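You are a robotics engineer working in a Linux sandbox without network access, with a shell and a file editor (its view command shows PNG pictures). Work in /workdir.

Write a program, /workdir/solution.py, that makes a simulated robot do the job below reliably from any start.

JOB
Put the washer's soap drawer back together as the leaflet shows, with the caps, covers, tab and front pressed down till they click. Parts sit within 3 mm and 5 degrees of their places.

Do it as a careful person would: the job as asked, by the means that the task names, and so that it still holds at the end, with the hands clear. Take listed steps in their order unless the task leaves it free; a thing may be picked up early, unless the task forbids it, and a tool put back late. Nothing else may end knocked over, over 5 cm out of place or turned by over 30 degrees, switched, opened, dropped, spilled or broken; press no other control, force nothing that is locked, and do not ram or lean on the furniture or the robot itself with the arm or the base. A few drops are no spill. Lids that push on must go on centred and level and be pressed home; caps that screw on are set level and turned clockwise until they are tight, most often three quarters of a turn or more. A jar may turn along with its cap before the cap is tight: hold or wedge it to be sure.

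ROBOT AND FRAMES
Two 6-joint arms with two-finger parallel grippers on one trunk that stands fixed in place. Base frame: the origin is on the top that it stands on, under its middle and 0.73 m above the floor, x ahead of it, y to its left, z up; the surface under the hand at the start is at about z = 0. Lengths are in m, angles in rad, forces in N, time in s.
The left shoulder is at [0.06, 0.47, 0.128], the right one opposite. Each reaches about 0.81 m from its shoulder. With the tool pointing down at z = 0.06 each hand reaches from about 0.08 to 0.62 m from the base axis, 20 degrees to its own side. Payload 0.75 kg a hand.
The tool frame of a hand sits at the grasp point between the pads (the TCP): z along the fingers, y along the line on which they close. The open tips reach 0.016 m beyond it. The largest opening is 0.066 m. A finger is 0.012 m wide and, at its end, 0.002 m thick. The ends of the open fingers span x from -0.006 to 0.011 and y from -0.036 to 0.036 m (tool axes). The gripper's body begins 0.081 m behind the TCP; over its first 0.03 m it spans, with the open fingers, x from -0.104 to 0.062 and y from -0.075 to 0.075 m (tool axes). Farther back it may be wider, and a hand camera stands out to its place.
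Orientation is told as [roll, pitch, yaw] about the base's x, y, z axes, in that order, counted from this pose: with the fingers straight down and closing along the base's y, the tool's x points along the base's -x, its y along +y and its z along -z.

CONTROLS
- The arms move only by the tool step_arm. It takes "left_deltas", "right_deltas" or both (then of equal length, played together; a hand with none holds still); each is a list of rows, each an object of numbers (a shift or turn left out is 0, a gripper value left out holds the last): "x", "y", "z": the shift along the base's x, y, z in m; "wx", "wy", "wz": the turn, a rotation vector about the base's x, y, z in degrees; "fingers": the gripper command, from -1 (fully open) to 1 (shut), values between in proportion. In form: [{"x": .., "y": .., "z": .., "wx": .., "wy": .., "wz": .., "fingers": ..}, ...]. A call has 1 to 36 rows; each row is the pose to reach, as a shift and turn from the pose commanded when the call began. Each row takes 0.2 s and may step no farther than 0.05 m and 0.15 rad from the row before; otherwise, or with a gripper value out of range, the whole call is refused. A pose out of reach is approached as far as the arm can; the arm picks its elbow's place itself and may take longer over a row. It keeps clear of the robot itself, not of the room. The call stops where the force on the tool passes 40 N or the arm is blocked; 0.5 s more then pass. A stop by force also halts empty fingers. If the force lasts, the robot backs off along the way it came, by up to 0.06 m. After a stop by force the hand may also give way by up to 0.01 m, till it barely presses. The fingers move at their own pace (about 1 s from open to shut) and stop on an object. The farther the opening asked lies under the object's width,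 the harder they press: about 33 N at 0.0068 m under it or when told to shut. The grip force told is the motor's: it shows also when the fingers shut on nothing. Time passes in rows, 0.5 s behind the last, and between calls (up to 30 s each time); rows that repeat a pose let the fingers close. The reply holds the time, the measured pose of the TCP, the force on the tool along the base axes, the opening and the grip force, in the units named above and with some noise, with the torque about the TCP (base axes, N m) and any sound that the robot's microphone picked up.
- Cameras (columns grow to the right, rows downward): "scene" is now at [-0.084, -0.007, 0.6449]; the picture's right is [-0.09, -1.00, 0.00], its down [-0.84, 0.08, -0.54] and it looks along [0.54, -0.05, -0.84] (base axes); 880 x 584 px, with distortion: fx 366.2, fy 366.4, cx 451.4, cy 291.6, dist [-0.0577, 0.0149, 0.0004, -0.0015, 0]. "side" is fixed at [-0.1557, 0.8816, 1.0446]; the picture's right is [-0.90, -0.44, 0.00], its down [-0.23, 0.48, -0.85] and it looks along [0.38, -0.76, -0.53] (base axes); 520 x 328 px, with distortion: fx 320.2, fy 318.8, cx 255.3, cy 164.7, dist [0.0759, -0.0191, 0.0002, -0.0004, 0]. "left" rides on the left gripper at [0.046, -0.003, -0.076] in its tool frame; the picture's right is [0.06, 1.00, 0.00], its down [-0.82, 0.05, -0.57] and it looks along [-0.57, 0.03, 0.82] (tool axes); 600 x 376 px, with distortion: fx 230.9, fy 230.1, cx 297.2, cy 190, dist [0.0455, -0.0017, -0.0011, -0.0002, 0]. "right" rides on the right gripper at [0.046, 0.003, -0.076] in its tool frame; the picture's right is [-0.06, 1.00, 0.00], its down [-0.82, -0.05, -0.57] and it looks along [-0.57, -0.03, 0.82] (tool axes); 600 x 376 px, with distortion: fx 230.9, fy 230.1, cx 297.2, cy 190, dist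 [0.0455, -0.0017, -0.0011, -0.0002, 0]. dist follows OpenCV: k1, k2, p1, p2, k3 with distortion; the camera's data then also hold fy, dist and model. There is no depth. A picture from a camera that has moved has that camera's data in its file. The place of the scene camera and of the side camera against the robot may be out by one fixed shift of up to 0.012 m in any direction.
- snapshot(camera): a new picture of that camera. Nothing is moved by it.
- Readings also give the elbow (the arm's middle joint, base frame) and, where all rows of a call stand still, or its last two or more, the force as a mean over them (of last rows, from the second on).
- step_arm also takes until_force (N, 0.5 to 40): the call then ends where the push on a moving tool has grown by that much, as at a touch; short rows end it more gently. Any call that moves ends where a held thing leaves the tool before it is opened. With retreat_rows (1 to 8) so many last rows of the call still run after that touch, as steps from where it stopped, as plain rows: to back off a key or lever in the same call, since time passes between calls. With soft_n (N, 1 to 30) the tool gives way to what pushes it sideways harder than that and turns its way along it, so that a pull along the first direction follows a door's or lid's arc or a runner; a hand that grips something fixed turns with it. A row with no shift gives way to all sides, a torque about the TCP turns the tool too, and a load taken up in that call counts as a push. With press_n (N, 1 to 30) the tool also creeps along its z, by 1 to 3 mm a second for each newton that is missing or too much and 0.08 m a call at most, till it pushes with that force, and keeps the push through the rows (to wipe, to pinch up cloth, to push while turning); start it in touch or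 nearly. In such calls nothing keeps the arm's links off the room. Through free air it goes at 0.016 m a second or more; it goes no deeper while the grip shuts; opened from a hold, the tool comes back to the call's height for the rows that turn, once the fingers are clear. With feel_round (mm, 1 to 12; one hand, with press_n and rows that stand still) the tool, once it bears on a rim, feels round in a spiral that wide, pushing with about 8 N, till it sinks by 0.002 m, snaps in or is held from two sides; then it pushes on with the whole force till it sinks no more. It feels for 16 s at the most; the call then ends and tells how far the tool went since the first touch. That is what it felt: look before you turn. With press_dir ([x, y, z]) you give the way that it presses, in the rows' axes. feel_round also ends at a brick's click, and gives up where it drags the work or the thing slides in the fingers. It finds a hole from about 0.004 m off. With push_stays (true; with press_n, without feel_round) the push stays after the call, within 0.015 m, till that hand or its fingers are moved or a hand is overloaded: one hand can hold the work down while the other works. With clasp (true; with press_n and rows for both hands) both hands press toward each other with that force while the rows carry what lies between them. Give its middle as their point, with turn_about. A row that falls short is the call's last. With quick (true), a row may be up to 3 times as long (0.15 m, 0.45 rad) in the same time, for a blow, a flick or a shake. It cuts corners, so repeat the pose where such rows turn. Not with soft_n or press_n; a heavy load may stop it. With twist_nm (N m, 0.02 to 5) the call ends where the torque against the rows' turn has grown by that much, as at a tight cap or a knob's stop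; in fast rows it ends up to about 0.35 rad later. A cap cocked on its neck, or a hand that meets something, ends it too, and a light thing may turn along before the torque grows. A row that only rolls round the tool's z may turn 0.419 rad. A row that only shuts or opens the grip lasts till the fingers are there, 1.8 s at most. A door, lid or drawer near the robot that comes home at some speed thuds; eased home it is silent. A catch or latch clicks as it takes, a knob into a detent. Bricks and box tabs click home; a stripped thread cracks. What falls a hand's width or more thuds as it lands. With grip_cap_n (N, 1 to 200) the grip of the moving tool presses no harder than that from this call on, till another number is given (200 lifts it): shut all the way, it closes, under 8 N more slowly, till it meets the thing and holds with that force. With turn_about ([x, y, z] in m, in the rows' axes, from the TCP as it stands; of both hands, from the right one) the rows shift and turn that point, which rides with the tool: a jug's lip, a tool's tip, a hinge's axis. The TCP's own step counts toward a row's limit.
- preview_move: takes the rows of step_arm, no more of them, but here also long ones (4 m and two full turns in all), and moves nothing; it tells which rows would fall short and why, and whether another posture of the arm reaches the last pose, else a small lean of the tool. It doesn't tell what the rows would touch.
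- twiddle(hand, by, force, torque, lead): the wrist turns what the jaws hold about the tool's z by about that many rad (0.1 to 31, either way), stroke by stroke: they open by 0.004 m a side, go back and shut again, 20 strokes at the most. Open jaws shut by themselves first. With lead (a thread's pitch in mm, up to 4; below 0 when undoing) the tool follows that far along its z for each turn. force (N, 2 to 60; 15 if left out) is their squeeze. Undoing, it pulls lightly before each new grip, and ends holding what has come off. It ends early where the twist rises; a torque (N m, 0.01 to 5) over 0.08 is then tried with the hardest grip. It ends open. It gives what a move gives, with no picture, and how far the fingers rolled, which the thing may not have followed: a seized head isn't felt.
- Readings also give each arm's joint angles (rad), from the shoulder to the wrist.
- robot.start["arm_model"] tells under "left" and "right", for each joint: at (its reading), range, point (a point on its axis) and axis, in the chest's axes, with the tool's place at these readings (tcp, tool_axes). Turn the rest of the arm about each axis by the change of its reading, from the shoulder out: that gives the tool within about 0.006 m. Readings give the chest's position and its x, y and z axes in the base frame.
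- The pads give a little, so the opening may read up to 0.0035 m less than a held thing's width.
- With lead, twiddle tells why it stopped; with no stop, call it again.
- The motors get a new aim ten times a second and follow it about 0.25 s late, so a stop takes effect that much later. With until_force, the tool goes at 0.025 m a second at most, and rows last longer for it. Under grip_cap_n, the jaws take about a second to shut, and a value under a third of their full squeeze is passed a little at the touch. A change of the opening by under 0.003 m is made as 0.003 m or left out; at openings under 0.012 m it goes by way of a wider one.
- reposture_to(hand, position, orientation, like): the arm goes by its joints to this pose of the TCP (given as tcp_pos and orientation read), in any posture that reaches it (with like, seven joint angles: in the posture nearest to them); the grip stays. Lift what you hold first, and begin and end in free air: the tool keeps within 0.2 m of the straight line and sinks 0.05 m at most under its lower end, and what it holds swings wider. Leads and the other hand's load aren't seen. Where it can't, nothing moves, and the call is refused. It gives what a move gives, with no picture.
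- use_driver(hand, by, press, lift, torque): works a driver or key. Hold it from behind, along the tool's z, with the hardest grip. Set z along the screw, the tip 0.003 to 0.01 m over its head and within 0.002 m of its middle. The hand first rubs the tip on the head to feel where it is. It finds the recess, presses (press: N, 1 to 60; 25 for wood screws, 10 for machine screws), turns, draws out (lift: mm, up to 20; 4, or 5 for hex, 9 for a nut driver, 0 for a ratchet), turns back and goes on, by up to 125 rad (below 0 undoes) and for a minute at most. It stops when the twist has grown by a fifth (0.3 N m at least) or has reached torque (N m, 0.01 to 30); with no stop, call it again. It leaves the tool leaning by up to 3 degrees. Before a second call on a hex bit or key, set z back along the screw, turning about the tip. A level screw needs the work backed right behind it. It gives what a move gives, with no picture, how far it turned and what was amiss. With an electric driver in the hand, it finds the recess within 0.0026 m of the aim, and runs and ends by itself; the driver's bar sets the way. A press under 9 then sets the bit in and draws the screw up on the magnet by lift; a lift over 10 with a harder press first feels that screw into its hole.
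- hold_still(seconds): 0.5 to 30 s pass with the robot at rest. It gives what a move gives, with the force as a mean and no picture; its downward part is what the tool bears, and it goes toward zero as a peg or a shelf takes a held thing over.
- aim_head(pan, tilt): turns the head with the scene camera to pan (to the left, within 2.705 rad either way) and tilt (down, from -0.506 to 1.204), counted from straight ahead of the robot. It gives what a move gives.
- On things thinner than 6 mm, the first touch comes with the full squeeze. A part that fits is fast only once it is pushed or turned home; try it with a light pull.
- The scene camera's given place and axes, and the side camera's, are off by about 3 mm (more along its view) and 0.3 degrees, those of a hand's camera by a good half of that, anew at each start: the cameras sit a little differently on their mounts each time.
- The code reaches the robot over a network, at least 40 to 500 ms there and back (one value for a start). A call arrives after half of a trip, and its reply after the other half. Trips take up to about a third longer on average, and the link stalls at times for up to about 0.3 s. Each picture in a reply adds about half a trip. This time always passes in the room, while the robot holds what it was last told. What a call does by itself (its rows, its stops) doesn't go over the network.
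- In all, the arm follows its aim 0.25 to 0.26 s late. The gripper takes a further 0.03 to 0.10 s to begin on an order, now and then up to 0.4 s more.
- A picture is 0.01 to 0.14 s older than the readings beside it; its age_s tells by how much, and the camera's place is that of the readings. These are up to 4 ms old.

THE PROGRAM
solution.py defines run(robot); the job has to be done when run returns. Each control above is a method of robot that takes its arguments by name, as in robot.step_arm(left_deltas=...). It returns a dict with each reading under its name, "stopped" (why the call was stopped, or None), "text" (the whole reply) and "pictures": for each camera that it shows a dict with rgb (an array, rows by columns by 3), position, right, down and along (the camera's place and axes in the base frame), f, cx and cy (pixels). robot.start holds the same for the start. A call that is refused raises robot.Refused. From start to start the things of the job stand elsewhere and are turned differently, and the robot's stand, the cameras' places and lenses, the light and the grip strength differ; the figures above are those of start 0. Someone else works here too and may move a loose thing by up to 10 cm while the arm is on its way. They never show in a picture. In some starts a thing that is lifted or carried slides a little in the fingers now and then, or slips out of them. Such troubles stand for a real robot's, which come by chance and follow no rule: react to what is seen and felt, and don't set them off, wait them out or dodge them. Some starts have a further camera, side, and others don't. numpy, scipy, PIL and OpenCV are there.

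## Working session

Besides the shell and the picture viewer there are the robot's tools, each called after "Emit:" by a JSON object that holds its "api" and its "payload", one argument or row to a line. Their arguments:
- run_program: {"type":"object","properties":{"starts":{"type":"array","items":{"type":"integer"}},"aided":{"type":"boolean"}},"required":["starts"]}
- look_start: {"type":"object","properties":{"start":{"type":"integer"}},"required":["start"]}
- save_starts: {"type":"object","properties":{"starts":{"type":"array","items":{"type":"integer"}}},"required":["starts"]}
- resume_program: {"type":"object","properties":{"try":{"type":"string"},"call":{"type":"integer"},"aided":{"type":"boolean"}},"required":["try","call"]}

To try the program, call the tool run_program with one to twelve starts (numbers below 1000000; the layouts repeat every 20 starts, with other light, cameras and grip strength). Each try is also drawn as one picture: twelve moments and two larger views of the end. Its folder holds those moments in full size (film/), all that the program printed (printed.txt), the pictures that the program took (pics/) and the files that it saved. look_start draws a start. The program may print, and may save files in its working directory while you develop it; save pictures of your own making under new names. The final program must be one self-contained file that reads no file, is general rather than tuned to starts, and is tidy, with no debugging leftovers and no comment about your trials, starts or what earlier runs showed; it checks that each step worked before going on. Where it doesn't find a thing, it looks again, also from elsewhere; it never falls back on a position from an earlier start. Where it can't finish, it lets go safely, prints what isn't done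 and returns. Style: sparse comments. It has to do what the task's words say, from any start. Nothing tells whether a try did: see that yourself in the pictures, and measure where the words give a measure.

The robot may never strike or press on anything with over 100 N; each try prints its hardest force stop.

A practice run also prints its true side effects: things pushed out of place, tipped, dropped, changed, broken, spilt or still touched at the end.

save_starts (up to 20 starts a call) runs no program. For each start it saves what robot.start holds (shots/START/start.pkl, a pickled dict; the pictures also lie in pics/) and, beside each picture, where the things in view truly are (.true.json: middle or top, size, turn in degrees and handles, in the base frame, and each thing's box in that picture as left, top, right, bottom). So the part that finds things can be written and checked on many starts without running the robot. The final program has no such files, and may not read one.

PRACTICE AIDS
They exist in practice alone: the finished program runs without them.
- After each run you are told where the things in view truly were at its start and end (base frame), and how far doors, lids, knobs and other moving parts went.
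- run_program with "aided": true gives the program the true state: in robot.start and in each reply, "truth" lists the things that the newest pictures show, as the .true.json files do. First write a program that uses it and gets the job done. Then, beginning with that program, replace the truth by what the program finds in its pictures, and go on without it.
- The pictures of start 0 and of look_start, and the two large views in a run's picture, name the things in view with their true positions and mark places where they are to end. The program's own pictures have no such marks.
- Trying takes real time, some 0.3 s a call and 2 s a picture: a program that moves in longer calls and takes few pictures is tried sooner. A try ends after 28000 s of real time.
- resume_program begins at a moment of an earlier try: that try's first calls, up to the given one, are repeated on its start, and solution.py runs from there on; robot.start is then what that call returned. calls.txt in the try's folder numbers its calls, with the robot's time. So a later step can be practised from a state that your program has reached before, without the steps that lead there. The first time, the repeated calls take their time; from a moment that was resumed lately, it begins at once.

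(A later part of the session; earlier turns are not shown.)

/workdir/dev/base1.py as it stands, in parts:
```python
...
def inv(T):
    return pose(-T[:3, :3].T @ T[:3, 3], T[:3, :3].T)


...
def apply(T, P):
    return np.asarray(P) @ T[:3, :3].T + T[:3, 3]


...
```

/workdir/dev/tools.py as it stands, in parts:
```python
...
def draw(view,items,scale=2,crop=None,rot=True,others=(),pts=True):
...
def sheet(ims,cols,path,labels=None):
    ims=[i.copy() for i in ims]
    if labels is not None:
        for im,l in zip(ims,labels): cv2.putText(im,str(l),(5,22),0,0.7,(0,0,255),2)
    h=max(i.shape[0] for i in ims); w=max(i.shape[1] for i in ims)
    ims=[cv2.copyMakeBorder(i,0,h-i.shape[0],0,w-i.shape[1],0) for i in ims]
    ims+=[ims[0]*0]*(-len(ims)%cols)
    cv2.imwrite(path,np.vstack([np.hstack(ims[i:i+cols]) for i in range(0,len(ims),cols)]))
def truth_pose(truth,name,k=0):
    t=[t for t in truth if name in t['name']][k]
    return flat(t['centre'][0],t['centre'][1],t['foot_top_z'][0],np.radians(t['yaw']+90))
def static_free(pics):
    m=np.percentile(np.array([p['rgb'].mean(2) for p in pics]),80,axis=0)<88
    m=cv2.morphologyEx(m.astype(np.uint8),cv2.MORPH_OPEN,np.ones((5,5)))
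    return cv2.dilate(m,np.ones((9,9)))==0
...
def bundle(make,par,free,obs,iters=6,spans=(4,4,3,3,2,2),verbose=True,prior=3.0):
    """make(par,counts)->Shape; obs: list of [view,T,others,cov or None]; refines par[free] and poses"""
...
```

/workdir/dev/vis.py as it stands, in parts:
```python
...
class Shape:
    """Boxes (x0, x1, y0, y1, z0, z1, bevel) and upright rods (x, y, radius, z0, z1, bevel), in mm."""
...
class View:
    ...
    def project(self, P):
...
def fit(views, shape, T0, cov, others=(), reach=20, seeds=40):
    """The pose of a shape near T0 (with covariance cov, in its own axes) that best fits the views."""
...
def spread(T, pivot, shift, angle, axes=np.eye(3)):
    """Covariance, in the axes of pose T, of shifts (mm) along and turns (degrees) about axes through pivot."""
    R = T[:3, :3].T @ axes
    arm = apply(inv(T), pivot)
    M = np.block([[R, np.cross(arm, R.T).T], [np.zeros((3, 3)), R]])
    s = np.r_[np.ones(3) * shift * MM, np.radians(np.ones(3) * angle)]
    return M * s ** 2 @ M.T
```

```bash
cd /workdir; cat dev/tools.py dev/kin.py dev/m_tub.py dev/base0.py dev/base1.py
```

```text
import pickle, sys, numpy as np, cv2
sys.path.insert(0,'/workdir/dev')
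from vis import *
np.set_printoptions(precision=4,suppress=True,linewidth=170)
R0=np.diag([-1.,1,-1])
def tool_pose(read,h): return pose(read[h+'_tcp_pos'],Rotation.from_euler('xyz',read[h+'_orientation']).as_matrix()@R0)
def draw(view,items,scale=2,crop=None,rot=True,others=(),pts=True):
    im=cv2.resize(view.rgb[...,::-1].copy(),None,fx=scale,fy=scale,interpolation=cv2.INTER_CUBIC)
    for shape,T in items:
        oth=[o for o in list(items)+list(others) if o[1] is not T]
        J,at,w,uv,n=measure(view,shape,T,oth,3)
        for i in range(len(J)):
            hit=((abs(at[i])<1)&(w[i]>0.1)).any()
            c=((uv[i]+0.5)*scale-0.5)*16
            cv2.circle(im,(int(c[0]),int(c[1])),14,(0,255,0) if hit else (0,0,255),-1,cv2.LINE_AA,4)
    if rot: im=cv2.rotate(im,cv2.ROTATE_180)
    if crop is not None: im=im[int(crop[1]*scale):int(crop[3]*scale),int(crop[0]*scale):int(crop[2]*scale)]
    return im
def sheet(ims,cols,path,labels=None):
    ims=[i.copy() for i in ims]
    if labels is not None:
        for im,l in zip(ims,labels): cv2.putText(im,str(l),(5,22),0,0.7,(0,0,255),2)
    h=max(i.shape[0] for i in ims); w=max(i.shape[1] for i in ims)
    ims=[cv2.copyMakeBorder(i,0,h-i.shape[0],0,w-i.shape[1],0) for i in ims]
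    ims+=[ims[0]*0]*(-len(ims)%cols)
    cv2.imwrite(path,np.vstack([np.hstack(ims[i:i+cols]) for i in range(0,len(ims),cols)]))
def truth_pose(truth,name,k=0):
    t=[t for t in truth if name in t['name']][k]
    return flat(t['centre'][0],t['centre'][1],t['foot_top_z'][0],np.radians(t['yaw']+90))
def static_free(pics):
    m=np.percentile(np.array([p['rgb'].mean(2) for p in pics]),80,axis=0)<88
    m=cv2.morphologyEx(m.astype(np.uint8),cv2.MORPH_OPEN,np.ones((5,5)))
    return cv2.dilate(m,np.ones((9,9)))==0
def tri(obs):
    A=np.zeros((3,3)); b=np.zeros(3); L=[]
    for v,T,(u,w) in obs:
        C=inv(T)@v.T; d=unit(C[:3,:3]@v.rays([(v.w-1-u,v.h-1-w)])[0]); M=np.eye(3)-np.outer(d,d); A+=M; b+=M@C[:3,3]; L.append((M,C[:3,3]))
    p=np.linalg.solve(A,b)
    return np.round(p*1000,1),np.round([np.linalg.norm(M@(p-c))*1000 for M,c in L],1)
def onz(v,T,uv,z,axis=2):
    C=inv(T)@v.T; d=C[:3,:3]@v.rays([(v.w-1-uv[0],v.h-1-uv[1])])[0]
    return np.round((C[:3,3]+d*(z/1000-C[axis,3])/d[axis])*1000,1)
def bundle(make,par,free,obs,iters=6,spans=(4,4,3,3,2,2),verbose=True,prior=3.0):
    """make(par,counts)->Shape; obs: list of [view,T,others,cov or None]; refines par[free] and poses"""
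    par=dict(par); p0=dict(par)
    for it in range(iters):
        S=make(par,None); Ss=[make({**par,k:par[k]+0.02},S.counts) for k in free]
        n=len(free); Hs=np.eye(n)/prior**2; bs=-np.array([par[k]-p0[k] for k in free])/prior**2; keep=[]; tot=[];hit=[]
        span=spans[min(it,len(spans)-1)]; sig=span/3.5
        for o in obs:
            v,T,others=o[:3]
            C=inv(v.T)@T; eye=inv(C)[:3,3]
            Q,D,N,outline,top,ok=S.contour(eye,True)
            P=apply(C,Q); uv=v.project(P); ok=ok&v.sees(uv)&(P[:,2]>0.02)
            for other,To in others:
                O=inv(To)@v.T; ok[ok]=~other.hides(O[:3,3],apply(O,P[ok]*0.97),0.7*MM)
            if ok.sum()<10: keep.append(None); continue
            dQ=np.stack([(s.contour(eye,True)[0]-Q)[ok]/0.02 for s in Ss],2)
            Q,D,N,outline,top,P,uv=(a[ok] for a in (Q,D,N,outline,top,P,uv))
            G=np.stack([v.project(P+1e-5*a)-uv for a in C[:3,:3].T],2)/1e-5
            nn=unit(np.einsum('nij,nj->ni',G,D))[:,::-1]*(1,-1); J=np.einsum('ni,nij->nj',nn,G); sg=np.sign((J*N).sum(1))[:,None]; nn*=sg; J*=sg
            at,w=edge_candidates(v,S,uv,nn,outline,top,span)
            p=w*np.exp(-.5*(at/sig)**2); t=p.sum(1); r=(p*at).sum(1)/(t+1e-9); W=t/(t+0.08)*0.15/0.25
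            Jp=np.c_[J,np.cross(Q,J)]; Js=np.einsum('ni,nik->nk',J,dQ)
            Hp=Jp.T*W@Jp+np.diag([1e4]*3+[100]*3); bp=Jp.T@(W*r); Hc=Jp.T*W@Js
            if len(o)>3 and o[3] is not None:
                I=np.linalg.inv(o[3][1]); Hp+=I; bp-=I@twist_of(inv(o[3][0])@T)
            Hi=np.linalg.inv(Hp); Hs+=Js.T*W@Js-Hc.T@Hi@Hc; bs+=Js.T@(W*r)-Hc.T@Hi@bp; keep.append((Hi,bp,Hc))
            tot.append(np.sqrt((W*r*r).sum()/(W.sum()+1e-9))); hit.append(np.mean(t>0.1))
        ds=np.linalg.solve(Hs,bs)
        for k,d in zip(free,ds): par[k]+=d
        for o,k in zip(obs,keep):
            if k is not None: o[1]=o[1]@twist(k[0]@(k[1]-k[2]@ds))
    if verbose:
        sd=np.sqrt(np.diag(np.linalg.inv(Hs)))
        print('rms',np.mean(tot).round(3),'hit',np.mean(hit).round(2),', '.join(f'{k}={par[k]:.2f}({s:.2f})' for k,s in zip(free,sd)))
    return par
from tools import *
class Kin:
    def __init__(s,model,chest):
        k=[0,1,3,4,5,6]
        s.at=np.array(model['at'])[k]; s.axis=unit(np.array(model['axis'],float)[k]); s.point=np.array(model['point'])[k]+chest
        u,_,vt=np.linalg.svd(np.array(model['tool_axes']).T); s.T0=pose(np.array(model['tcp'])+chest,u@vt)
    def fk(s,q):
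        T=np.eye(4); ax=[];pt=[]
        for a,p,d in zip(s.axis,s.point,q-s.at):
            ax.append(T[:3,:3]@a); pt.append(apply(T,p)); R=turn(a*d); T=T@pose(p-R@p,R)
        T=T@s.T0; ax=np.array(ax); pt=np.array(pt)
        return T,np.vstack([np.cross(ax,T[:3,3]-pt).T,ax.T]),ax,pt
    def ik(s,T,q):
        q=q.copy()
        for _ in range(30):
            F,J=s.fk(q)[:2]; e=np.r_[T[:3,3]-F[:3,3],turn_of(T[:3,:3]@F[:3,:3].T)]
            q+=np.linalg.solve(J.T@J+1e-8*np.eye(6),J.T@e)
            if abs(e).max()<1e-7: break
        return q
from tools import *
P=dict(x0=-104,x1=116,w=3,wd=3,d=30.17,xb=-1.5,xs=28.5,zd=58,zc=58,b=0.0,bo=1.5,bd=0.0,pbx=-29,psx=1,psy=-60.33,pr=3.8,pz=40,
  s0=53.5,s1=82.5,sy=11.5,sz=55,sw=3,kx=-116,ky0=41.5,ky1=68.5,kz=46.5,kw=2,gl=58,gr=81,gap=5.5,gt=2.7,gd=5,gz=53,st=-3.2,stz=30,std=5,stt=3)
def tub(p,counts=None):
    globals().update({'_'+k:v for k,v in p.items()})
    B=tube(_x0,_x1,-92,92,0,58,_w,_b)+[(_x0+1,_x1-1,s*_d-_wd/2,s*_d+_wd/2,0,_zd,_bd) for s in(-1,1)]
    B+=[(_xb-_wd/2,_xb+_wd/2,-_d,_d,0,_zc,_bd),(_xs-_wd/2,_xs+_wd/2,-91,-_d,0,_zc,_bd),(_x0+1,_x1-1,-91,91,0,2.5,0)]
    B+=tube(_s0,_s1,-_sy,_sy,0,_sz,_sw)
    for s in(-1,1):
        a,b=sorted((s*_ky0,s*_ky1)); B+=tube(_kx,_x0+_kw-0.2,a,b,0,_kz,_kw)
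    for g,s in((_gl,1),(_gr,-1)):
        for e in(-1,1):
            xa,xb=sorted((g+e*_gap/2,g+e*(_gap/2+_gt)))
            for ya,yb in((_d,_d+_wd/2+_gd),(92-_w-_gd,91)):
                a,b=sorted((s*ya,s*yb)); B.append((xa,xb,a,b,0,_gz,0.3))
    for ya,yb in((_d,_d+_wd/2+_std),(92-_w-_std,91)): B.append((_st-_stt/2,_st+_stt/2,ya,yb,0,_stz,0.3))
    S=Shape(B,[(_pbx,0,_pr,0,_pz,0.5),(_psx,_psy,_pr,0,_pz,0.5)],step=2.5,floor=12,corners=[(x,y,6) for x in(-102,116) for y in(-92,92)],counts=counts)
    for E in(S.edges,S.all_edges):
        out=(abs(E[:,1])>0.0919)&(abs(E[:,7])>.5)|((E[:,0]>_x1/1e3-1e-4)|(abs(E[:,0]-_x0/1e3)<1e-4)&(E[:,2]>0.057))&(abs(E[:,6])>.5)
        E[out,9]=_bo/1e3
    return S
if __name__=='__main__':
    S=tub(P); obs=[]
    for run in('003_start3','002_start2','004_start3'):
        L=pickle.load(open(f'/workdir/runs/{run}/log.pkl','rb'))
        if run[:3]=='002':
            L=[dict(cam=c,pic=r['pictures'][c],truth=r['truth']) for c,r in L if c=='right']
        else: L=L[0]
        fr={h:static_free([l['pic'] for l in L if l['cam']==h]) for h in('left','right') if any(l['cam']==h for l in L)}
        for l in L:
            if l['cam']=='scene' or l.get('tag','')[:2] in('hy','op') or not any('tub' in t['name'] for t in l['truth']): continue
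            v=View(l['pic']); v.free=fr[l['cam']]; T0=truth_pose(l['truth'],'tub')
            if np.linalg.norm(v.T[:3,3]-T0[:3,3])>0.26: continue
            F=fit([v],S,T0,spread(T0,apply(v.T,[0,0,0.09]),8,3),reach=35,seeds=80)
            if F.count>200 and F.share>0.6: obs.append([v,F.T,[]])
    print(len(obs))
    free=[k for k in P if k not in('x1','b','bd')]
    for _ in range(2): P=bundle(tub,P,free,obs,iters=8,spans=(5,4,4,3,3,2,2,2))
    pickle.dump(P,open('tub_par.pkl','wb'))
    S=tub(P)
    ims=[]
    for o in obs:
        for c in((-.029,0,.035),(0.001,-.06,.035)):
            Pc=apply(inv(o[0].T)@o[1],c); uv=o[0].project(Pc)
            if Pc[2]<0.125 and 30<uv[0]<570 and 30<uv[1]<346 and o[0].sees(uv[None])[0]:
                u,w=(599-uv[0]),(375-uv[1]); ims.append(draw(o[0],[(S,o[1])],4,(int(u)-30,int(w)-30,int(u)+30,int(w)+30)))
    sheet(ims[:18],6,'/workdir/v/a.png')
import numpy as np, pickle, time, cv2
from scipy.spatial.transform import Rotation as Rot
R0=np.diag([-1.,1,-1])
def ori(rpy): return Rot.from_euler('xyz',rpy).as_matrix()@R0
def grip(yaw,tilt,roll=0): return ori(np.radians([roll,-tilt,yaw]))
class Dev:
    def __init__(s,robot):
        s.robot=robot; st=robot.start; s.last=st; s.log=[]; s.calls=[]
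        s.cmd={h:(np.array(st[h+'_tcp_pos']),ori(st[h+'_orientation'])) for h in('left','right')}
    def reach(s,h,p,R):
        return np.linalg.norm(np.array(p)-0.2*R[:,2]-[0.06,0.47 if h=='left' else -0.47,0.128])
    def move(s,h,p,R=None,f=None,step=0.04,hold=2,**kw):
        p0,Ra=s.cmd[h]; p=np.array(p,float)
        if R is None: R=Ra
        if s.reach(h,p,R)>0.597: print('SKIP',h,p); return None
        rv=Rot.from_matrix(R@Ra.T).as_rotvec()
        n=int(max(np.linalg.norm(p-p0)/step,np.linalg.norm(rv)/0.14))+1
        rows=[]
        for i in list(range(1,n+1))+[n]*hold:
            d=(p-p0)*i/n; w=np.degrees(rv)*i/n
            r=dict(x=d[0],y=d[1],z=d[2],wx=w[0],wy=w[1],wz=w[2])
            if f is not None: r['fingers']=f
            rows.append({k:float(v) for k,v in r.items()})
        r=s.robot.step_arm(**{h+'_deltas':rows},**kw)
        s.last=r; s.calls.append((h,p,R,r))
        extra=[l for l in r['text'].split('\n') if not l.startswith(('left_','right_','chest','head','t:')) and 'joints allow' not in l]
        print(h,np.round(p,4),'->',r[h+'_tcp_pos'],r[h+'_orientation'],r[h+'_contact_force'],r[h+'_gripper_width'],r[h+'_gripper_force'],r['stopped'],extra)
        s.cmd[h]=(p,R)
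        return r
    def snap(s,c,tag=''):
        r=s.robot.snapshot(camera=c)
        s.log.append(dict(cam=c,tag=tag,pic=r['pictures'][c],read={k:v for k,v in s.last.items() if k not in('pictures','text')},truth=r.get('truth')))
    def save(s): pickle.dump((s.log,s.calls),open('log.pkl','wb'))
import cv2
import numpy as np
from scipy.spatial.transform import Rotation

MM = 0.001
X, Y, Z = np.eye(3)


# ---------------------------------------------------------------- poses

def pose(p=(0, 0, 0), R=np.eye(3)):
    T = np.eye(4)
    T[:3, :3], T[:3, 3] = R, p
    return T


def inv(T):
    return pose(-T[:3, :3].T @ T[:3, 3], T[:3, :3].T)


def turn(v):
    return Rotation.from_rotvec(v).as_matrix()


def turn_of(R):
    return Rotation.from_matrix(R[:3, :3]).as_rotvec()


def twist(d):
    return pose(d[:3], turn(d[3:]))


def twist_of(T):
    return np.r_[T[:3, 3], turn_of(T)]


def apply(T, P):
    return np.asarray(P) @ T[:3, :3].T + T[:3, 3]


def unit(v):
    return v / (np.linalg.norm(v, axis=-1, keepdims=True) + 1e-12)


def flat(x, y, z, yaw=0.0):
    return pose((x, y, z), turn(yaw * Z))


def yaw_of(T):
    return np.arctan2(T[1, 0] - T[0, 1], T[0, 0] + T[1, 1])



class Kin:
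    def __init__(s,model,chest):
        k=[0,1,3,4,5,6]
        s.at=np.array(model['at'])[k]; s.axis=unit(np.array(model['axis'],float)[k]); s.point=np.array(model['point'])[k]+chest
        u,_,vt=np.linalg.svd(np.array(model['tool_axes']).T); s.T0=pose(np.array(model['tcp'])+chest,u@vt)
    def fk(s,q):
        T=np.eye(4); ax=[];pt=[]
        for a,p,d in zip(s.axis,s.point,q-s.at):
            ax.append(T[:3,:3]@a); pt.append(apply(T,p)); R=turn(a*d); T=T@pose(p-R@p,R)
        T=T@s.T0; ax=np.array(ax); pt=np.array(pt)
        return T,np.vstack([np.cross(ax,T[:3,3]-pt).T,ax.T]),ax,pt
    def ik(s,T,q):
        q=q.copy()
        for _ in range(30):
            F,J=s.fk(q)[:2]; e=np.r_[T[:3,3]-F[:3,3],turn_of(T[:3,:3]@F[:3,:3].T)]
            q+=np.linalg.solve(J.T@J+1e-8*np.eye(6),J.T@e)
            if abs(e).max()<1e-7: break
        return q

import pickle
R0=np.diag([-1.,1,-1]); JI=[0,1,3,4,5,6]
def tool_pose(read,h): return pose(read[h+'_tcp_pos'],Rotation.from_euler('xyz',read[h+'_orientation']).as_matrix()@R0)
def grip(yaw,tilt,roll=0): return Rotation.from_euler('xyz',np.radians([roll,-tilt,yaw])).as_matrix()@R0
def rowof(T0,T):
    d=T[:3,3]-T0[:3,3]; w=np.degrees(turn_of(T[:3,:3]@T0[:3,:3].T))
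    return dict(zip(('x','y','z','wx','wy','wz'),map(float,np.r_[d,w])))
class JDev:
    def __init__(s,robot):
        s.robot=robot; st=robot.start; s.H=('left','right')
        s.K={h:Kin(st['arm_model'][h],np.array([0,0,0.128])) for h in s.H}
        s.cmd={h:tool_pose(st,h) for h in s.H}; s.q={h:np.array(st[h+'_joint angles'])[JI] for h in s.H}; s.log=[]
    def play(s,paths,tag='',**kw):
        r=s.robot.step_arm(**{h+'_deltas':[rowof(s.cmd[h],T) for T in p] for h,p in paths.items()},**kw)
        for h,p in paths.items(): s.cmd[h]=p[-1]
        s.note(r,tag); return r
    def note(s,r,tag):
        s.T={h:tool_pose(r,h) for h in s.H}
        for h in s.H: s.q[h]=s.K[h].ik(s.T[h],np.array(r[h+'_joint angles'])[JI])
        s.save(); s.log.append((tag,r['t'],{h:(s.K[h].ik(s.cmd[h],s.q[h]),s.q[h].copy(),s.cmd[h],s.T[h],r[h+'_contact_force'],r[h+'_ft_torque']) for h in s.H}))
    def line(s,h,T,n):
        A=s.cmd[h]; w=turn_of(T[:3,:3]@A[:3,:3].T)
        return [pose(A[:3,3]+(T[:3,3]-A[:3,3])*i/n,turn(w*i/n)@A[:3,:3]) for i in range(1,n+1)]
    def save(s): pickle.dump(s.log,open('log.pkl','wb'))
```

View /workdir/start0/pics/000_scene.png

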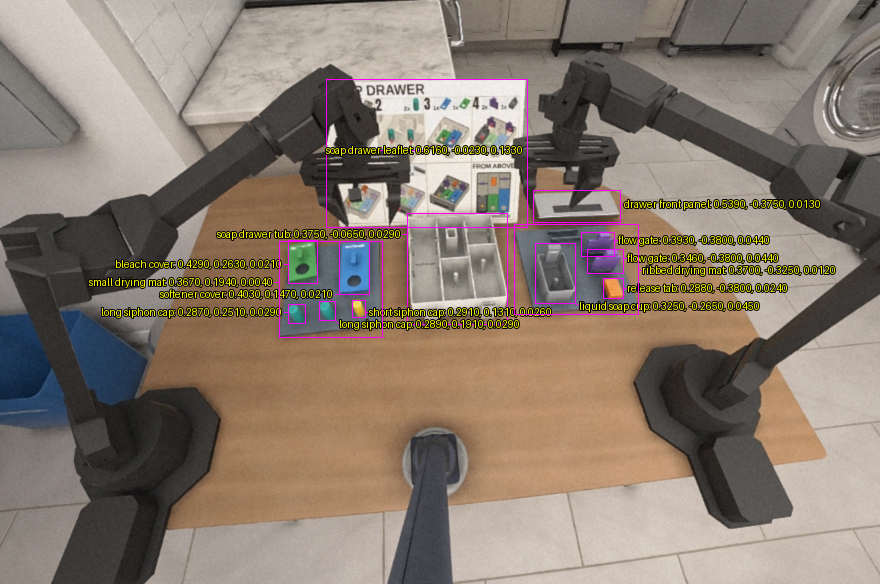

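```bash
cd /workdir; ls shots/3 shots/3/pics v | head -80; python3 -c "
import json
for t in json.load(open('shots/3/pics/000_scene.true.json')) if isinstance(json.load(open('shots/3/pics/000_scene.true.json')),list) else json.load(open('shots/3/pics/000_scene.true.json')).values(): print(t)
"; python3 -c "
import pickle; print({k:round(float(v),2) for k,v in pickle.load(open('/workdir/dev/tub_par.pkl','rb')).items()})"
```

```text
shots/3:
pics
start.pkl

shots/3/pics:
000_left.json
000_left.png
000_left.true.json
000_right.json
000_right.png
000_right.true.json
000_scene.json
000_scene.png
000_scene.true.json
000_side.json
000_side.png
000_side.true.json

v:
a.png
b.png
m0.png
m1.png
m2.png
m3.png
0.0
[{'name': 'soap drawer tub', 'centre': [0.375, -0.065, 0.029], 'size': [0.184, 0.232, 0.058], 'yaw': -90.0, 'tilt': 0, 'foot_top_z': [0.0, 0.058], 'box': [433, 203, 551, 331]}, {'name': 'flow gate', 'centre': [0.394, -0.38, 0.044], 'size': [0.056, 0.012, 0.072], 'yaw': -91.0, 'tilt': 3, 'foot_top_z': [0.008, 0.08], 'box': [642, 234, 686, 261]}, {'name': 'flow gate', 'centre': [0.347, -0.379, 0.044], 'size': [0.056, 0.012, 0.072], 'yaw': -91.0, 'tilt': 3, 'foot_top_z': [0.008, 0.08], 'box': [649, 256, 694, 282]}, {'name': 'liquid soap cup', 'centre': [0.327, -0.264, 0.045], 'size': [0.056, 0.095, 0.074], 'yaw': -91.0, 'tilt': 0, 'foot_top_z': [0.008, 0.082], 'box': [584, 244, 633, 315]}, {'name': 'long siphon cap', 'centre': [0.287, 0.238, 0.029], 'size': [0.02, 0.02, 0.042], 'yaw': -88.0, 'tilt': 0, 'foot_top_z': [0.008, 0.05], 'box': [296, 296, 315, 319]}, {'name': 'bleach cover', 'centre': [0.4, 0.231, 0.021], 'size': [0.059, 0.1, 0.026], 'yaw': -88.0, 'tilt': 0, 'foot_top_z': [0.008, 0.034], 'box': [302, 235, 341, 282]}, {'name': 'long siphon cap', 'centre': [0.289, 0.178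, 0.029], 'size': [0.02, 0.02, 0.042], 'yaw': -88.0, 'tilt': 0, 'foot_top_z': [0.008, 0.05], 'box': [333, 294, 350, 317]}, {'name': 'softener cover', 'centre': [0.404, 0.135, 0.021], 'size': [0.059, 0.13, 0.026], 'yaw': -88.0, 'tilt': 0, 'foot_top_z': [0.008, 0.034], 'box': [356, 227, 393, 287]}, {'name': 'short siphon cap', 'centre': [0.292, 0.118, 0.026], 'size': [0.018, 0.018, 0.036], 'yaw': -88.0, 'tilt': 0, 'foot_top_z': [0.008, 0.044], 'box': [372, 295, 386, 316]}, {'name': 'release tab', 'centre': [0.289, -0.379, 0.024], 'size': [0.028, 0.042, 0.028], 'yaw': -91.0, 'tilt': 0, 'foot_top_z': [0.01, 0.038], 'box': [668, 291, 692, 316]}, {'name': 'drawer front panel', 'centre': [0.456, -0.325, 0.049], 'size': [0.2, 0.025, 0.082], 'yaw': -91.0, 'tilt': 0, 'foot_top_z': [0.008, 0.09], 'box': [570, 203, 693, 240]}, {'name': 'small drying mat', 'centre': [0.367, 0.181, 0.004], 'size': [0.2, 0.22, 0.008], 'yaw': -88.0, 'tilt': 0, 'foot_top_z': [0.0, 0.008], 'box': [283, 226, 406, 334]}, {'name': 'ribbed drying mat', 'centre': [0.371, -0.325, 0.012], 'size': [0.22, 0.22, 0.024], 'yaw': -91.0, 'tilt': 0, 'foot_top_z': [0.0, 0.024], 'box': [562, 225, 709, 327]}, {'name': 'soap drawer leaflet', 'centre': [0.629, -0.081, 0.133], 'size': [0.42, 0.193, 0.265], 'yaw': -93.0, 'tilt': 0, 'foot_top_z': [0.0, 0.265], 'box': [375, 33, 610, 211]}]
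{'x0': -104.09, 'x1': 116.0, 'w': 2.59, 'wd': 2.8, 'd': 30.23, 'xb': -1.42, 'xs': 28.63, 'zd': 57.83, 'zc': 57.59, 'b': 0.0, 'bo': 0.15, 'bd': 0.0, 'pbx': -29.79, 'psx': 0.33, 'psy': -60.67, 'pr': 4.28, 'pz': 40.52, 's0': 53.81, 's1': 82.78, 'sy': 11.5, 'sz': 54.78, 'sw': 3.03, 'kx': -116.08, 'ky0': 41.68, 'ky1': 68.61, 'kz': 46.31, 'kw': 1.92, 'gl': 58.17, 'gr': 81.3, 'gap': 5.64, 'gt': 2.63, 'gd': 4.96, 'gz': 52.86, 'st': -3.2, 'stz': 29.85, 'std': 5.07, 'stt': 2.8}
```

```bash
cd /workdir/dev; cat > t6.py <<'E'
from tools import *
L=pickle.load(open('/workdir/runs/003_start3/log.pkl','rb'))[0]
ims=[];lab=[]
for i,l in enumerate(L):
    if l['tag']=='lmat':
        ims.append(cv2.rotate(l['pic']['rgb'][...,::-1],cv2.ROTATE_180)); lab.append(i)
sheet(ims,3,'/workdir/v/a.png',lab)
L=pickle.load(open('/workdir/runs/004_start3/log.pkl','rb'))[0]
ims=[];lab=[]
for i,l in enumerate(L):
    if l['tag']=='rmat':
        ims.append(cv2.rotate(l['pic']['rgb'][...,::-1],cv2.ROTATE_180)); lab.append(i)
sheet(ims[:12],3,'/workdir/v/b.png',lab[:12])
sheet(ims[12:],3,'/workdir/v/c.png',lab[12:])
E
python3 t6.py
```

```text
(no output)
```

View /workdir/v/a.png

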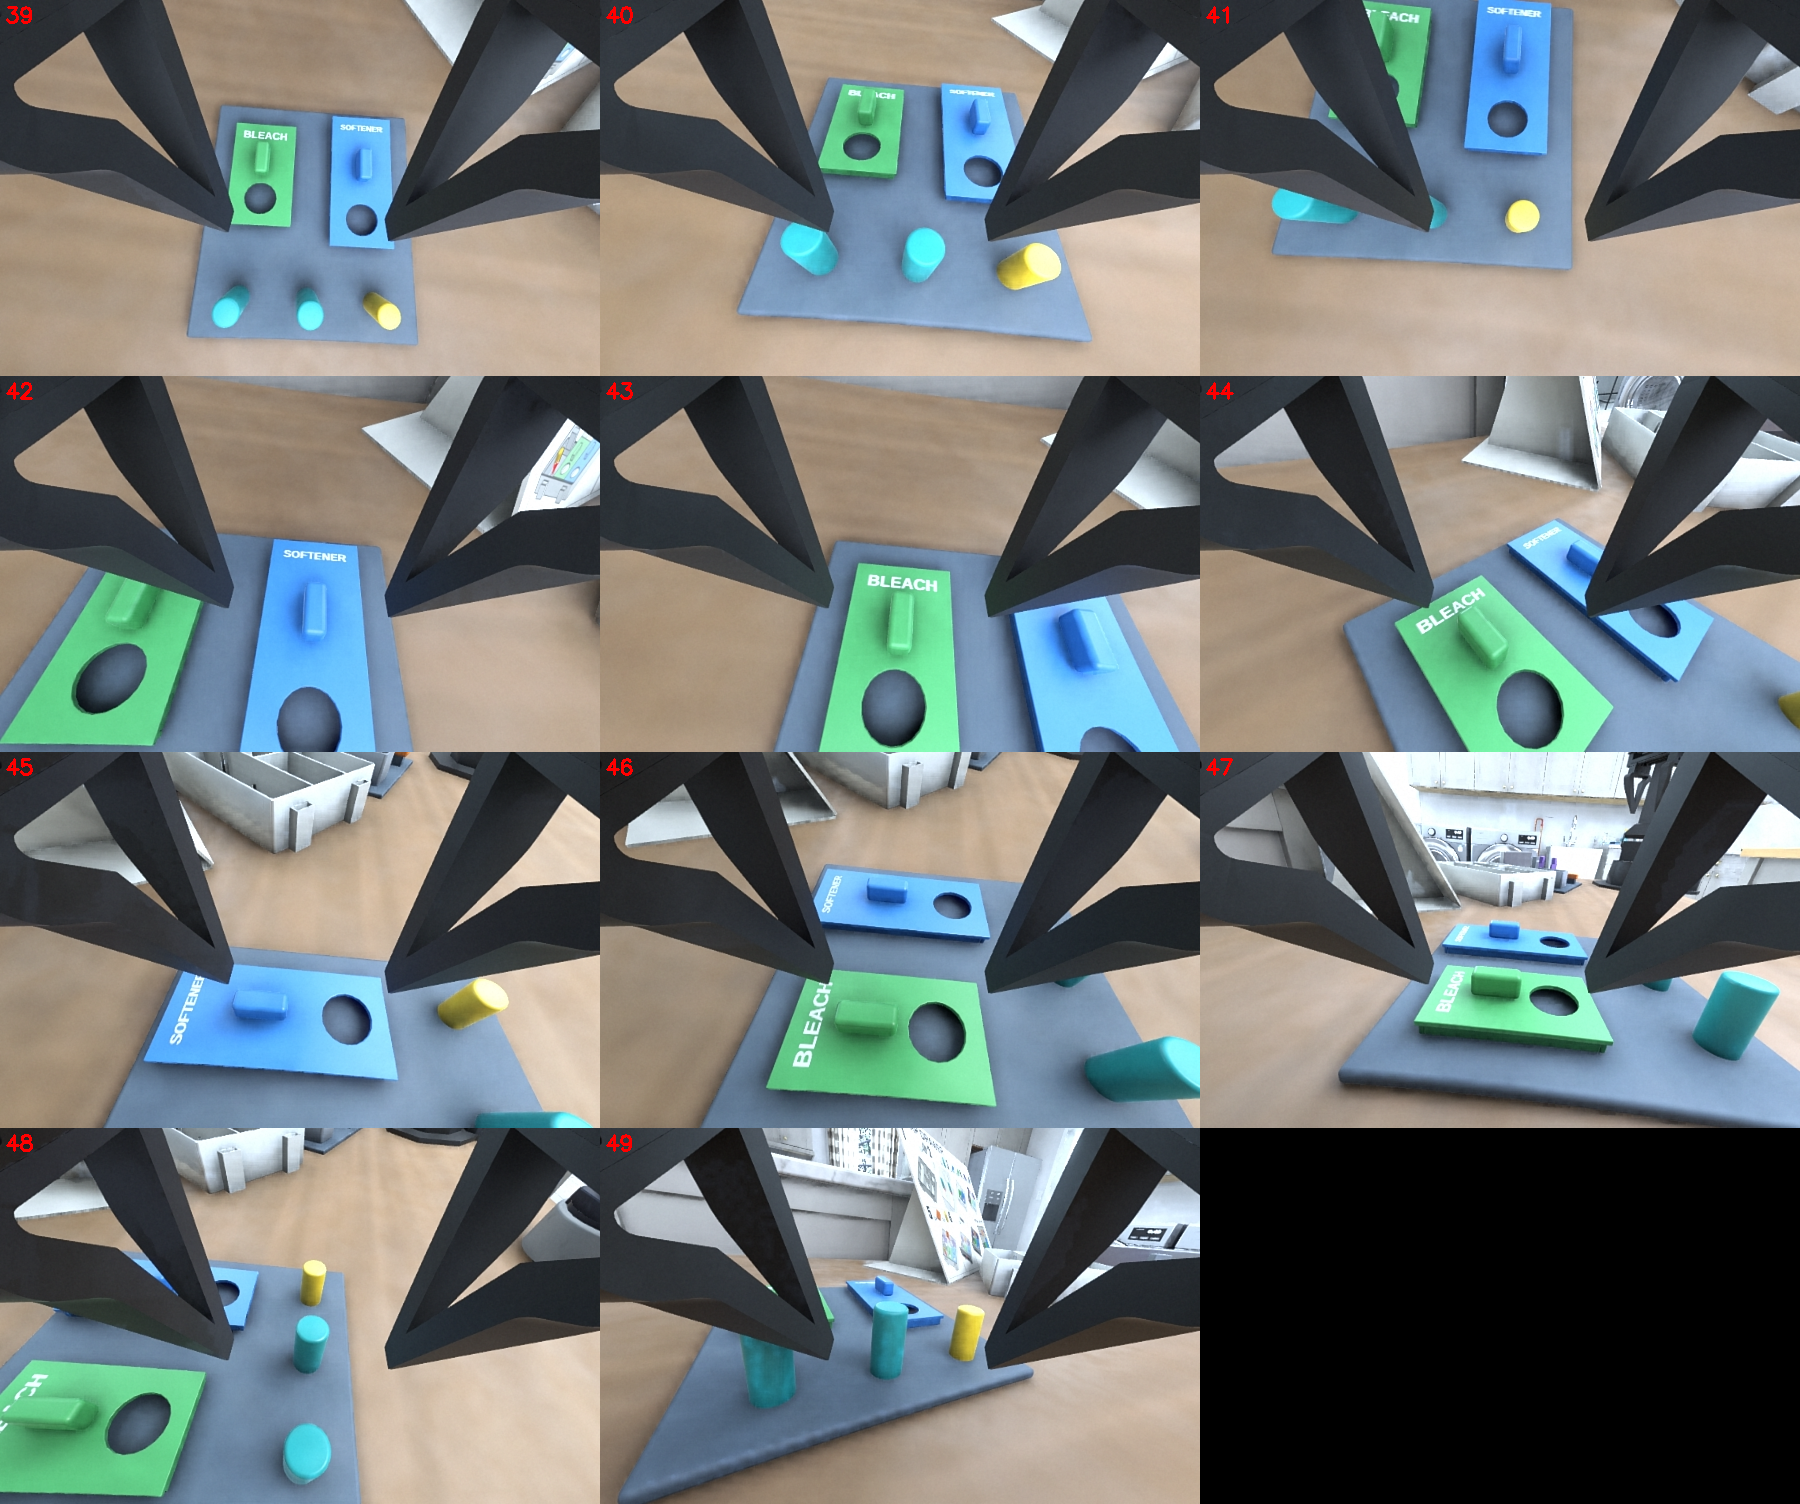

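View /workdir/v/b.png

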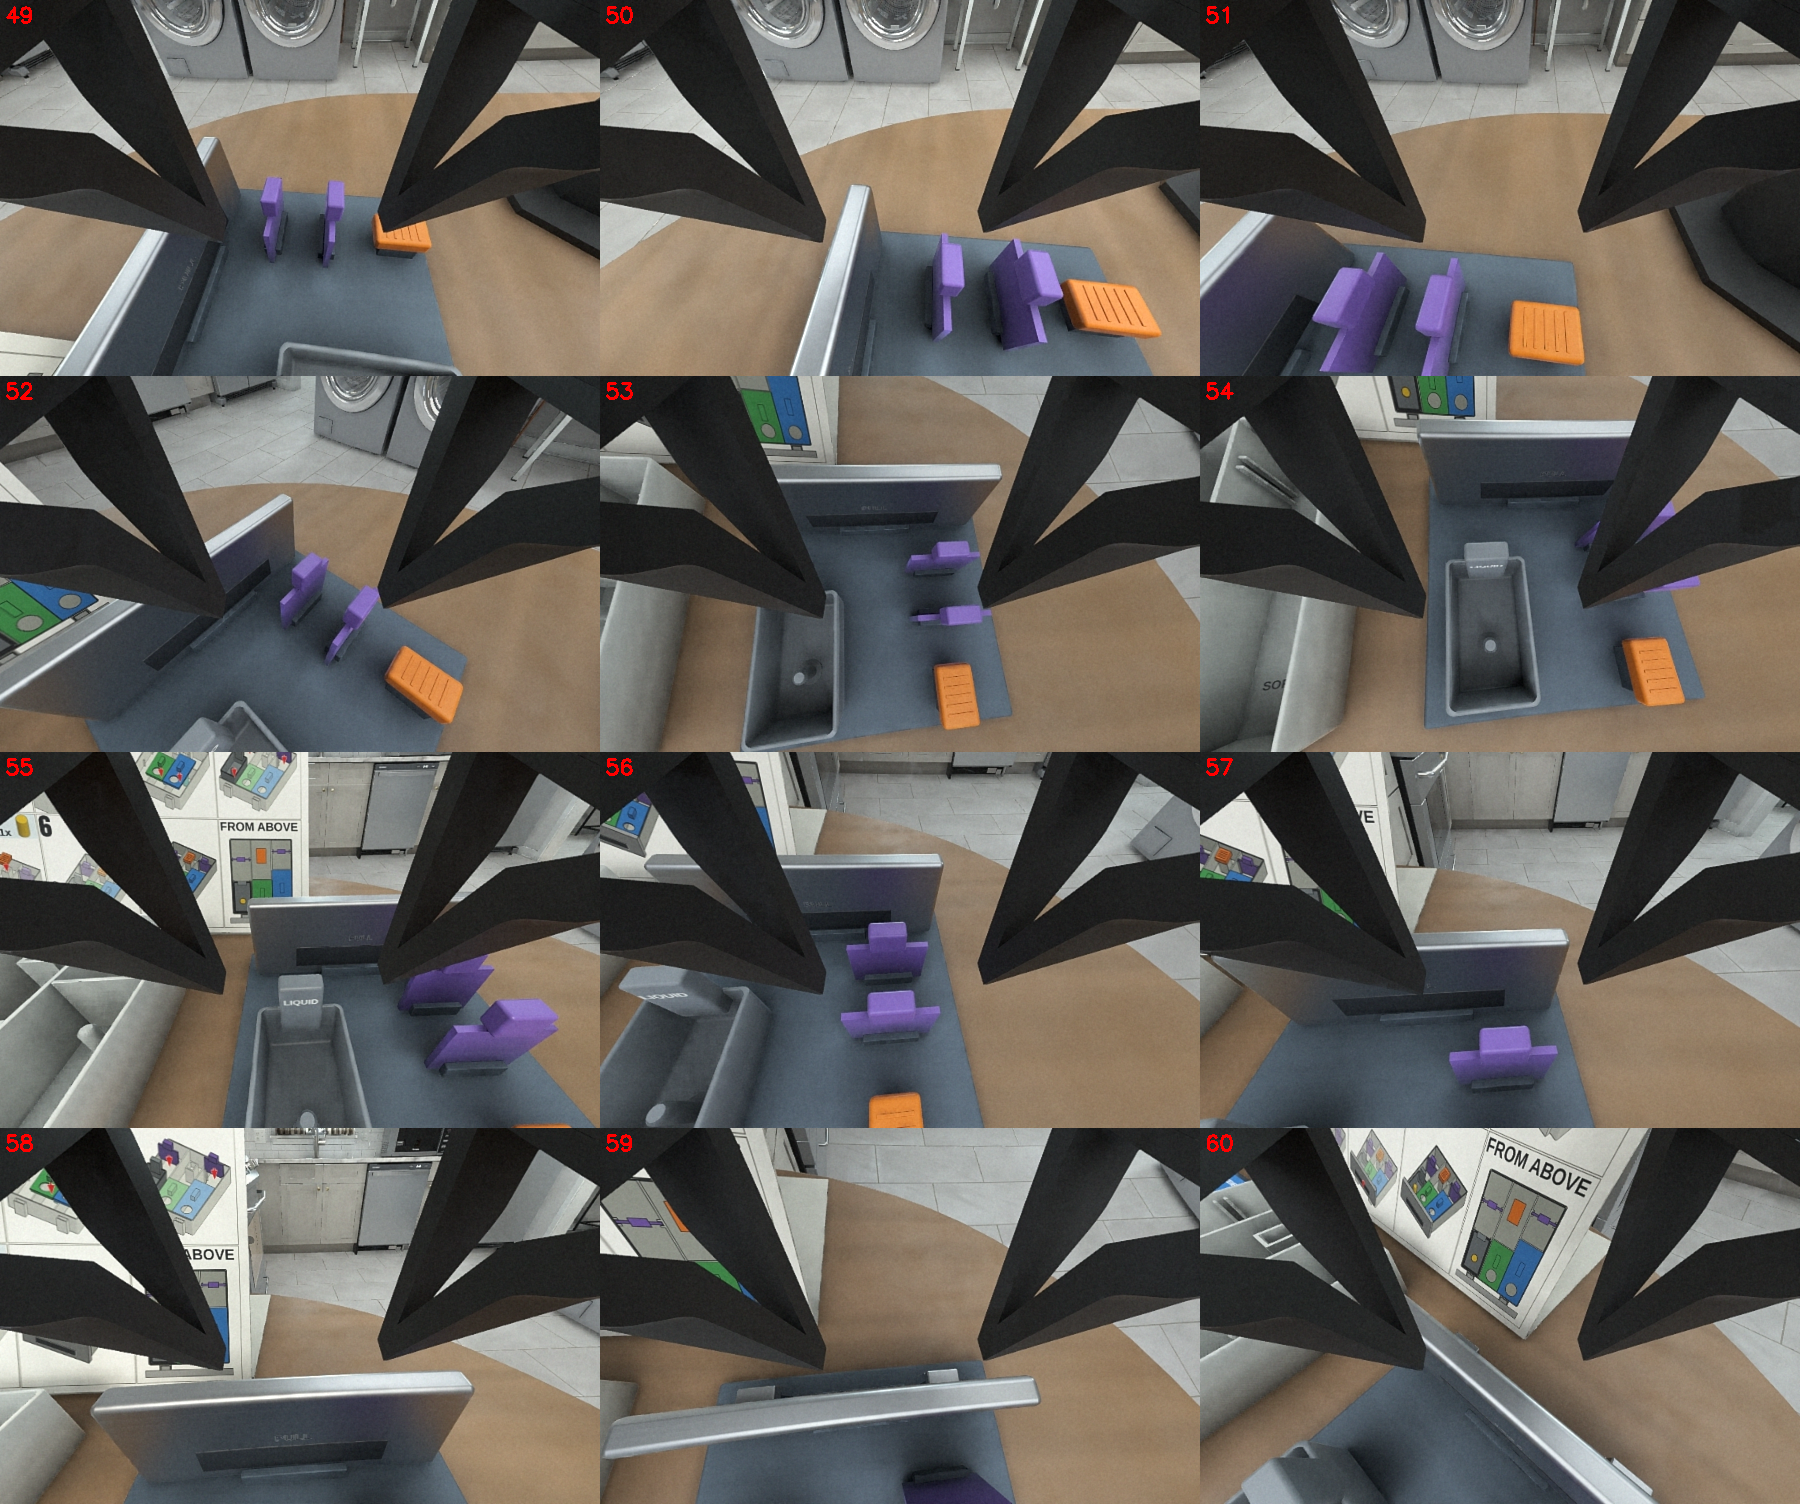

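```bash
cd /workdir/dev; cat > m_cover.py <<'E'
from tools import *
GREEN=(125,35,0.25); BLUE=(210,16,0.42); TEAL=(180,16,0.25); YELLOW=(50,16,0.3); PURPLE=(266,24,0.25); ORANGE=(24,14,0.58)
def cover(p,counts=None,hue=None):
    L,W=p['L'],p['W']
    B=[(-L/2,L/2,-W/2,W/2,p['z0'],p['z1'],0),(-L/2+p['ix'],L/2-p['ix'],-W/2+p['iy'],W/2-p['iy'],0,p['z0']+.5,0),
       (p['f0'],p['f1'],-p['fw']/2,p['fw']/2,p['z1']-4,26,p['fb'])]
    return Shape(B,holes=[(p['hx'],0,p['hr'],p['z1'],1)],step=2.5,hue=hue,counts=counts)
if __name__=='__main__':
    L=pickle.load(open('/workdir/runs/003_start3/log.pkl','rb'))[0]
    fr=static_free([l['pic'] for l in L if l['cam']=='left'])
    out={}
    for name,hue,P in(('bleach',GREEN,dict(L=100,W=59,z0=8,z1=10,ix=2,iy=2,f0=-2,f1=28,fw=10,fb=2,hx=-25,hr=14.5)),('softener',BLUE,dict(L=130,W=59,z0=8,z1=10,ix=2,iy=2,f0=-2,f1=28,fw=10,fb=2,hx=-40,hr=14.5))):
        mk=lambda p,c: cover(p,c,hue); S=mk(P,None); obs=[]
        for i,l in enumerate(L):
            if l['cam']!='left' or not any(name in t['name'] for t in l['truth']): continue
            v=View(l['pic']); v.free=fr; T0=truth_pose(l['truth'],name)
            if np.linalg.norm(v.T[:3,3]-T0[:3,3])>0.24: continue
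            F=fit([v],S,T0,spread(T0,apply(v.T,[0,0,0.09]),6,3),reach=35,seeds=80)
            print(i,F.count,round(F.share,2))
            if F.count>50 and F.share>0.4: obs.append([v,F.T,[]])
        for _ in range(2): P=bundle(mk,P,[k for k in P if k not in('L','fb')],obs,iters=8,spans=(6,5,4,3,3,2,2,2))
        S=mk(P,None); out[name]=P
        ims=[]
        for o in obs:
            uv=o[0].project(apply(inv(o[0].T)@o[1],[0,0,0.01])); u,w=int(np.clip(599-uv[0],120,480)),int(np.clip(375-uv[1],100,276))
            ims.append(draw(o[0],[(S,o[1])],2.5,(u-120,w-100,u+120,w+100)))
        sheet(ims[-6:],3,f'/workdir/v/{name}.png')
    pickle.dump(out,open('cover_par.pkl','wb'))
E
python3 m_cover.py
```

```text
39 123 0.54
40 161 0.61
41 94 0.62
42 113 0.64
43 97 0.6
44 106 0.58
45 0 0.0
46 132 0.61
47 190 0.77
48 131 0.65
49 0 0.0
51 0 0.0
rms 0.212 hit 0.68 W=59.01(0.18), z0=4.42(0.34), z1=9.92(0.26), ix=2.17(0.32), iy=1.74(0.22), f0=-2.86(0.58), f1=28.15(0.44), fw=11.72(0.39), hx=-25.06(0.13), hr=14.96(0.08)
rms 0.261 hit 0.64 W=58.96(0.18), z0=2.30(0.37), z1=9.94(0.33), ix=2.17(3.00), iy=1.84(0.36), f0=-3.33(0.46), f1=28.18(0.45), fw=11.79(0.38), hx=-24.97(0.14), hr=15.01(0.08)
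39 160 0.66
40 169 0.69
41 186 0.77
42 121 0.75
43 64 0.49
44 152 0.61
45 134 0.55
46 211 0.73
47 78 0.29
48 74 0.66
50 78 0.7
51 0 0.0
52 0 0.0
53 0 0.0
rms 0.246 hit 0.68 W=59.06(0.24), z0=6.95(0.50), z1=9.96(0.37), ix=2.06(0.22), iy=1.96(0.28), f0=-3.00(0.71), f1=25.55(0.42), fw=11.64(0.61), hx=-40.02(0.16), hr=14.84(0.10)
rms 0.274 hit 0.66 W=58.92(0.24), z0=4.25(0.60), z1=8.72(0.35), ix=2.17(0.49), iy=1.06(0.22), f0=-2.79(0.72), f1=25.21(0.43), fw=12.82(0.65), hx=-40.02(0.17), hr=14.82(0.10)
```

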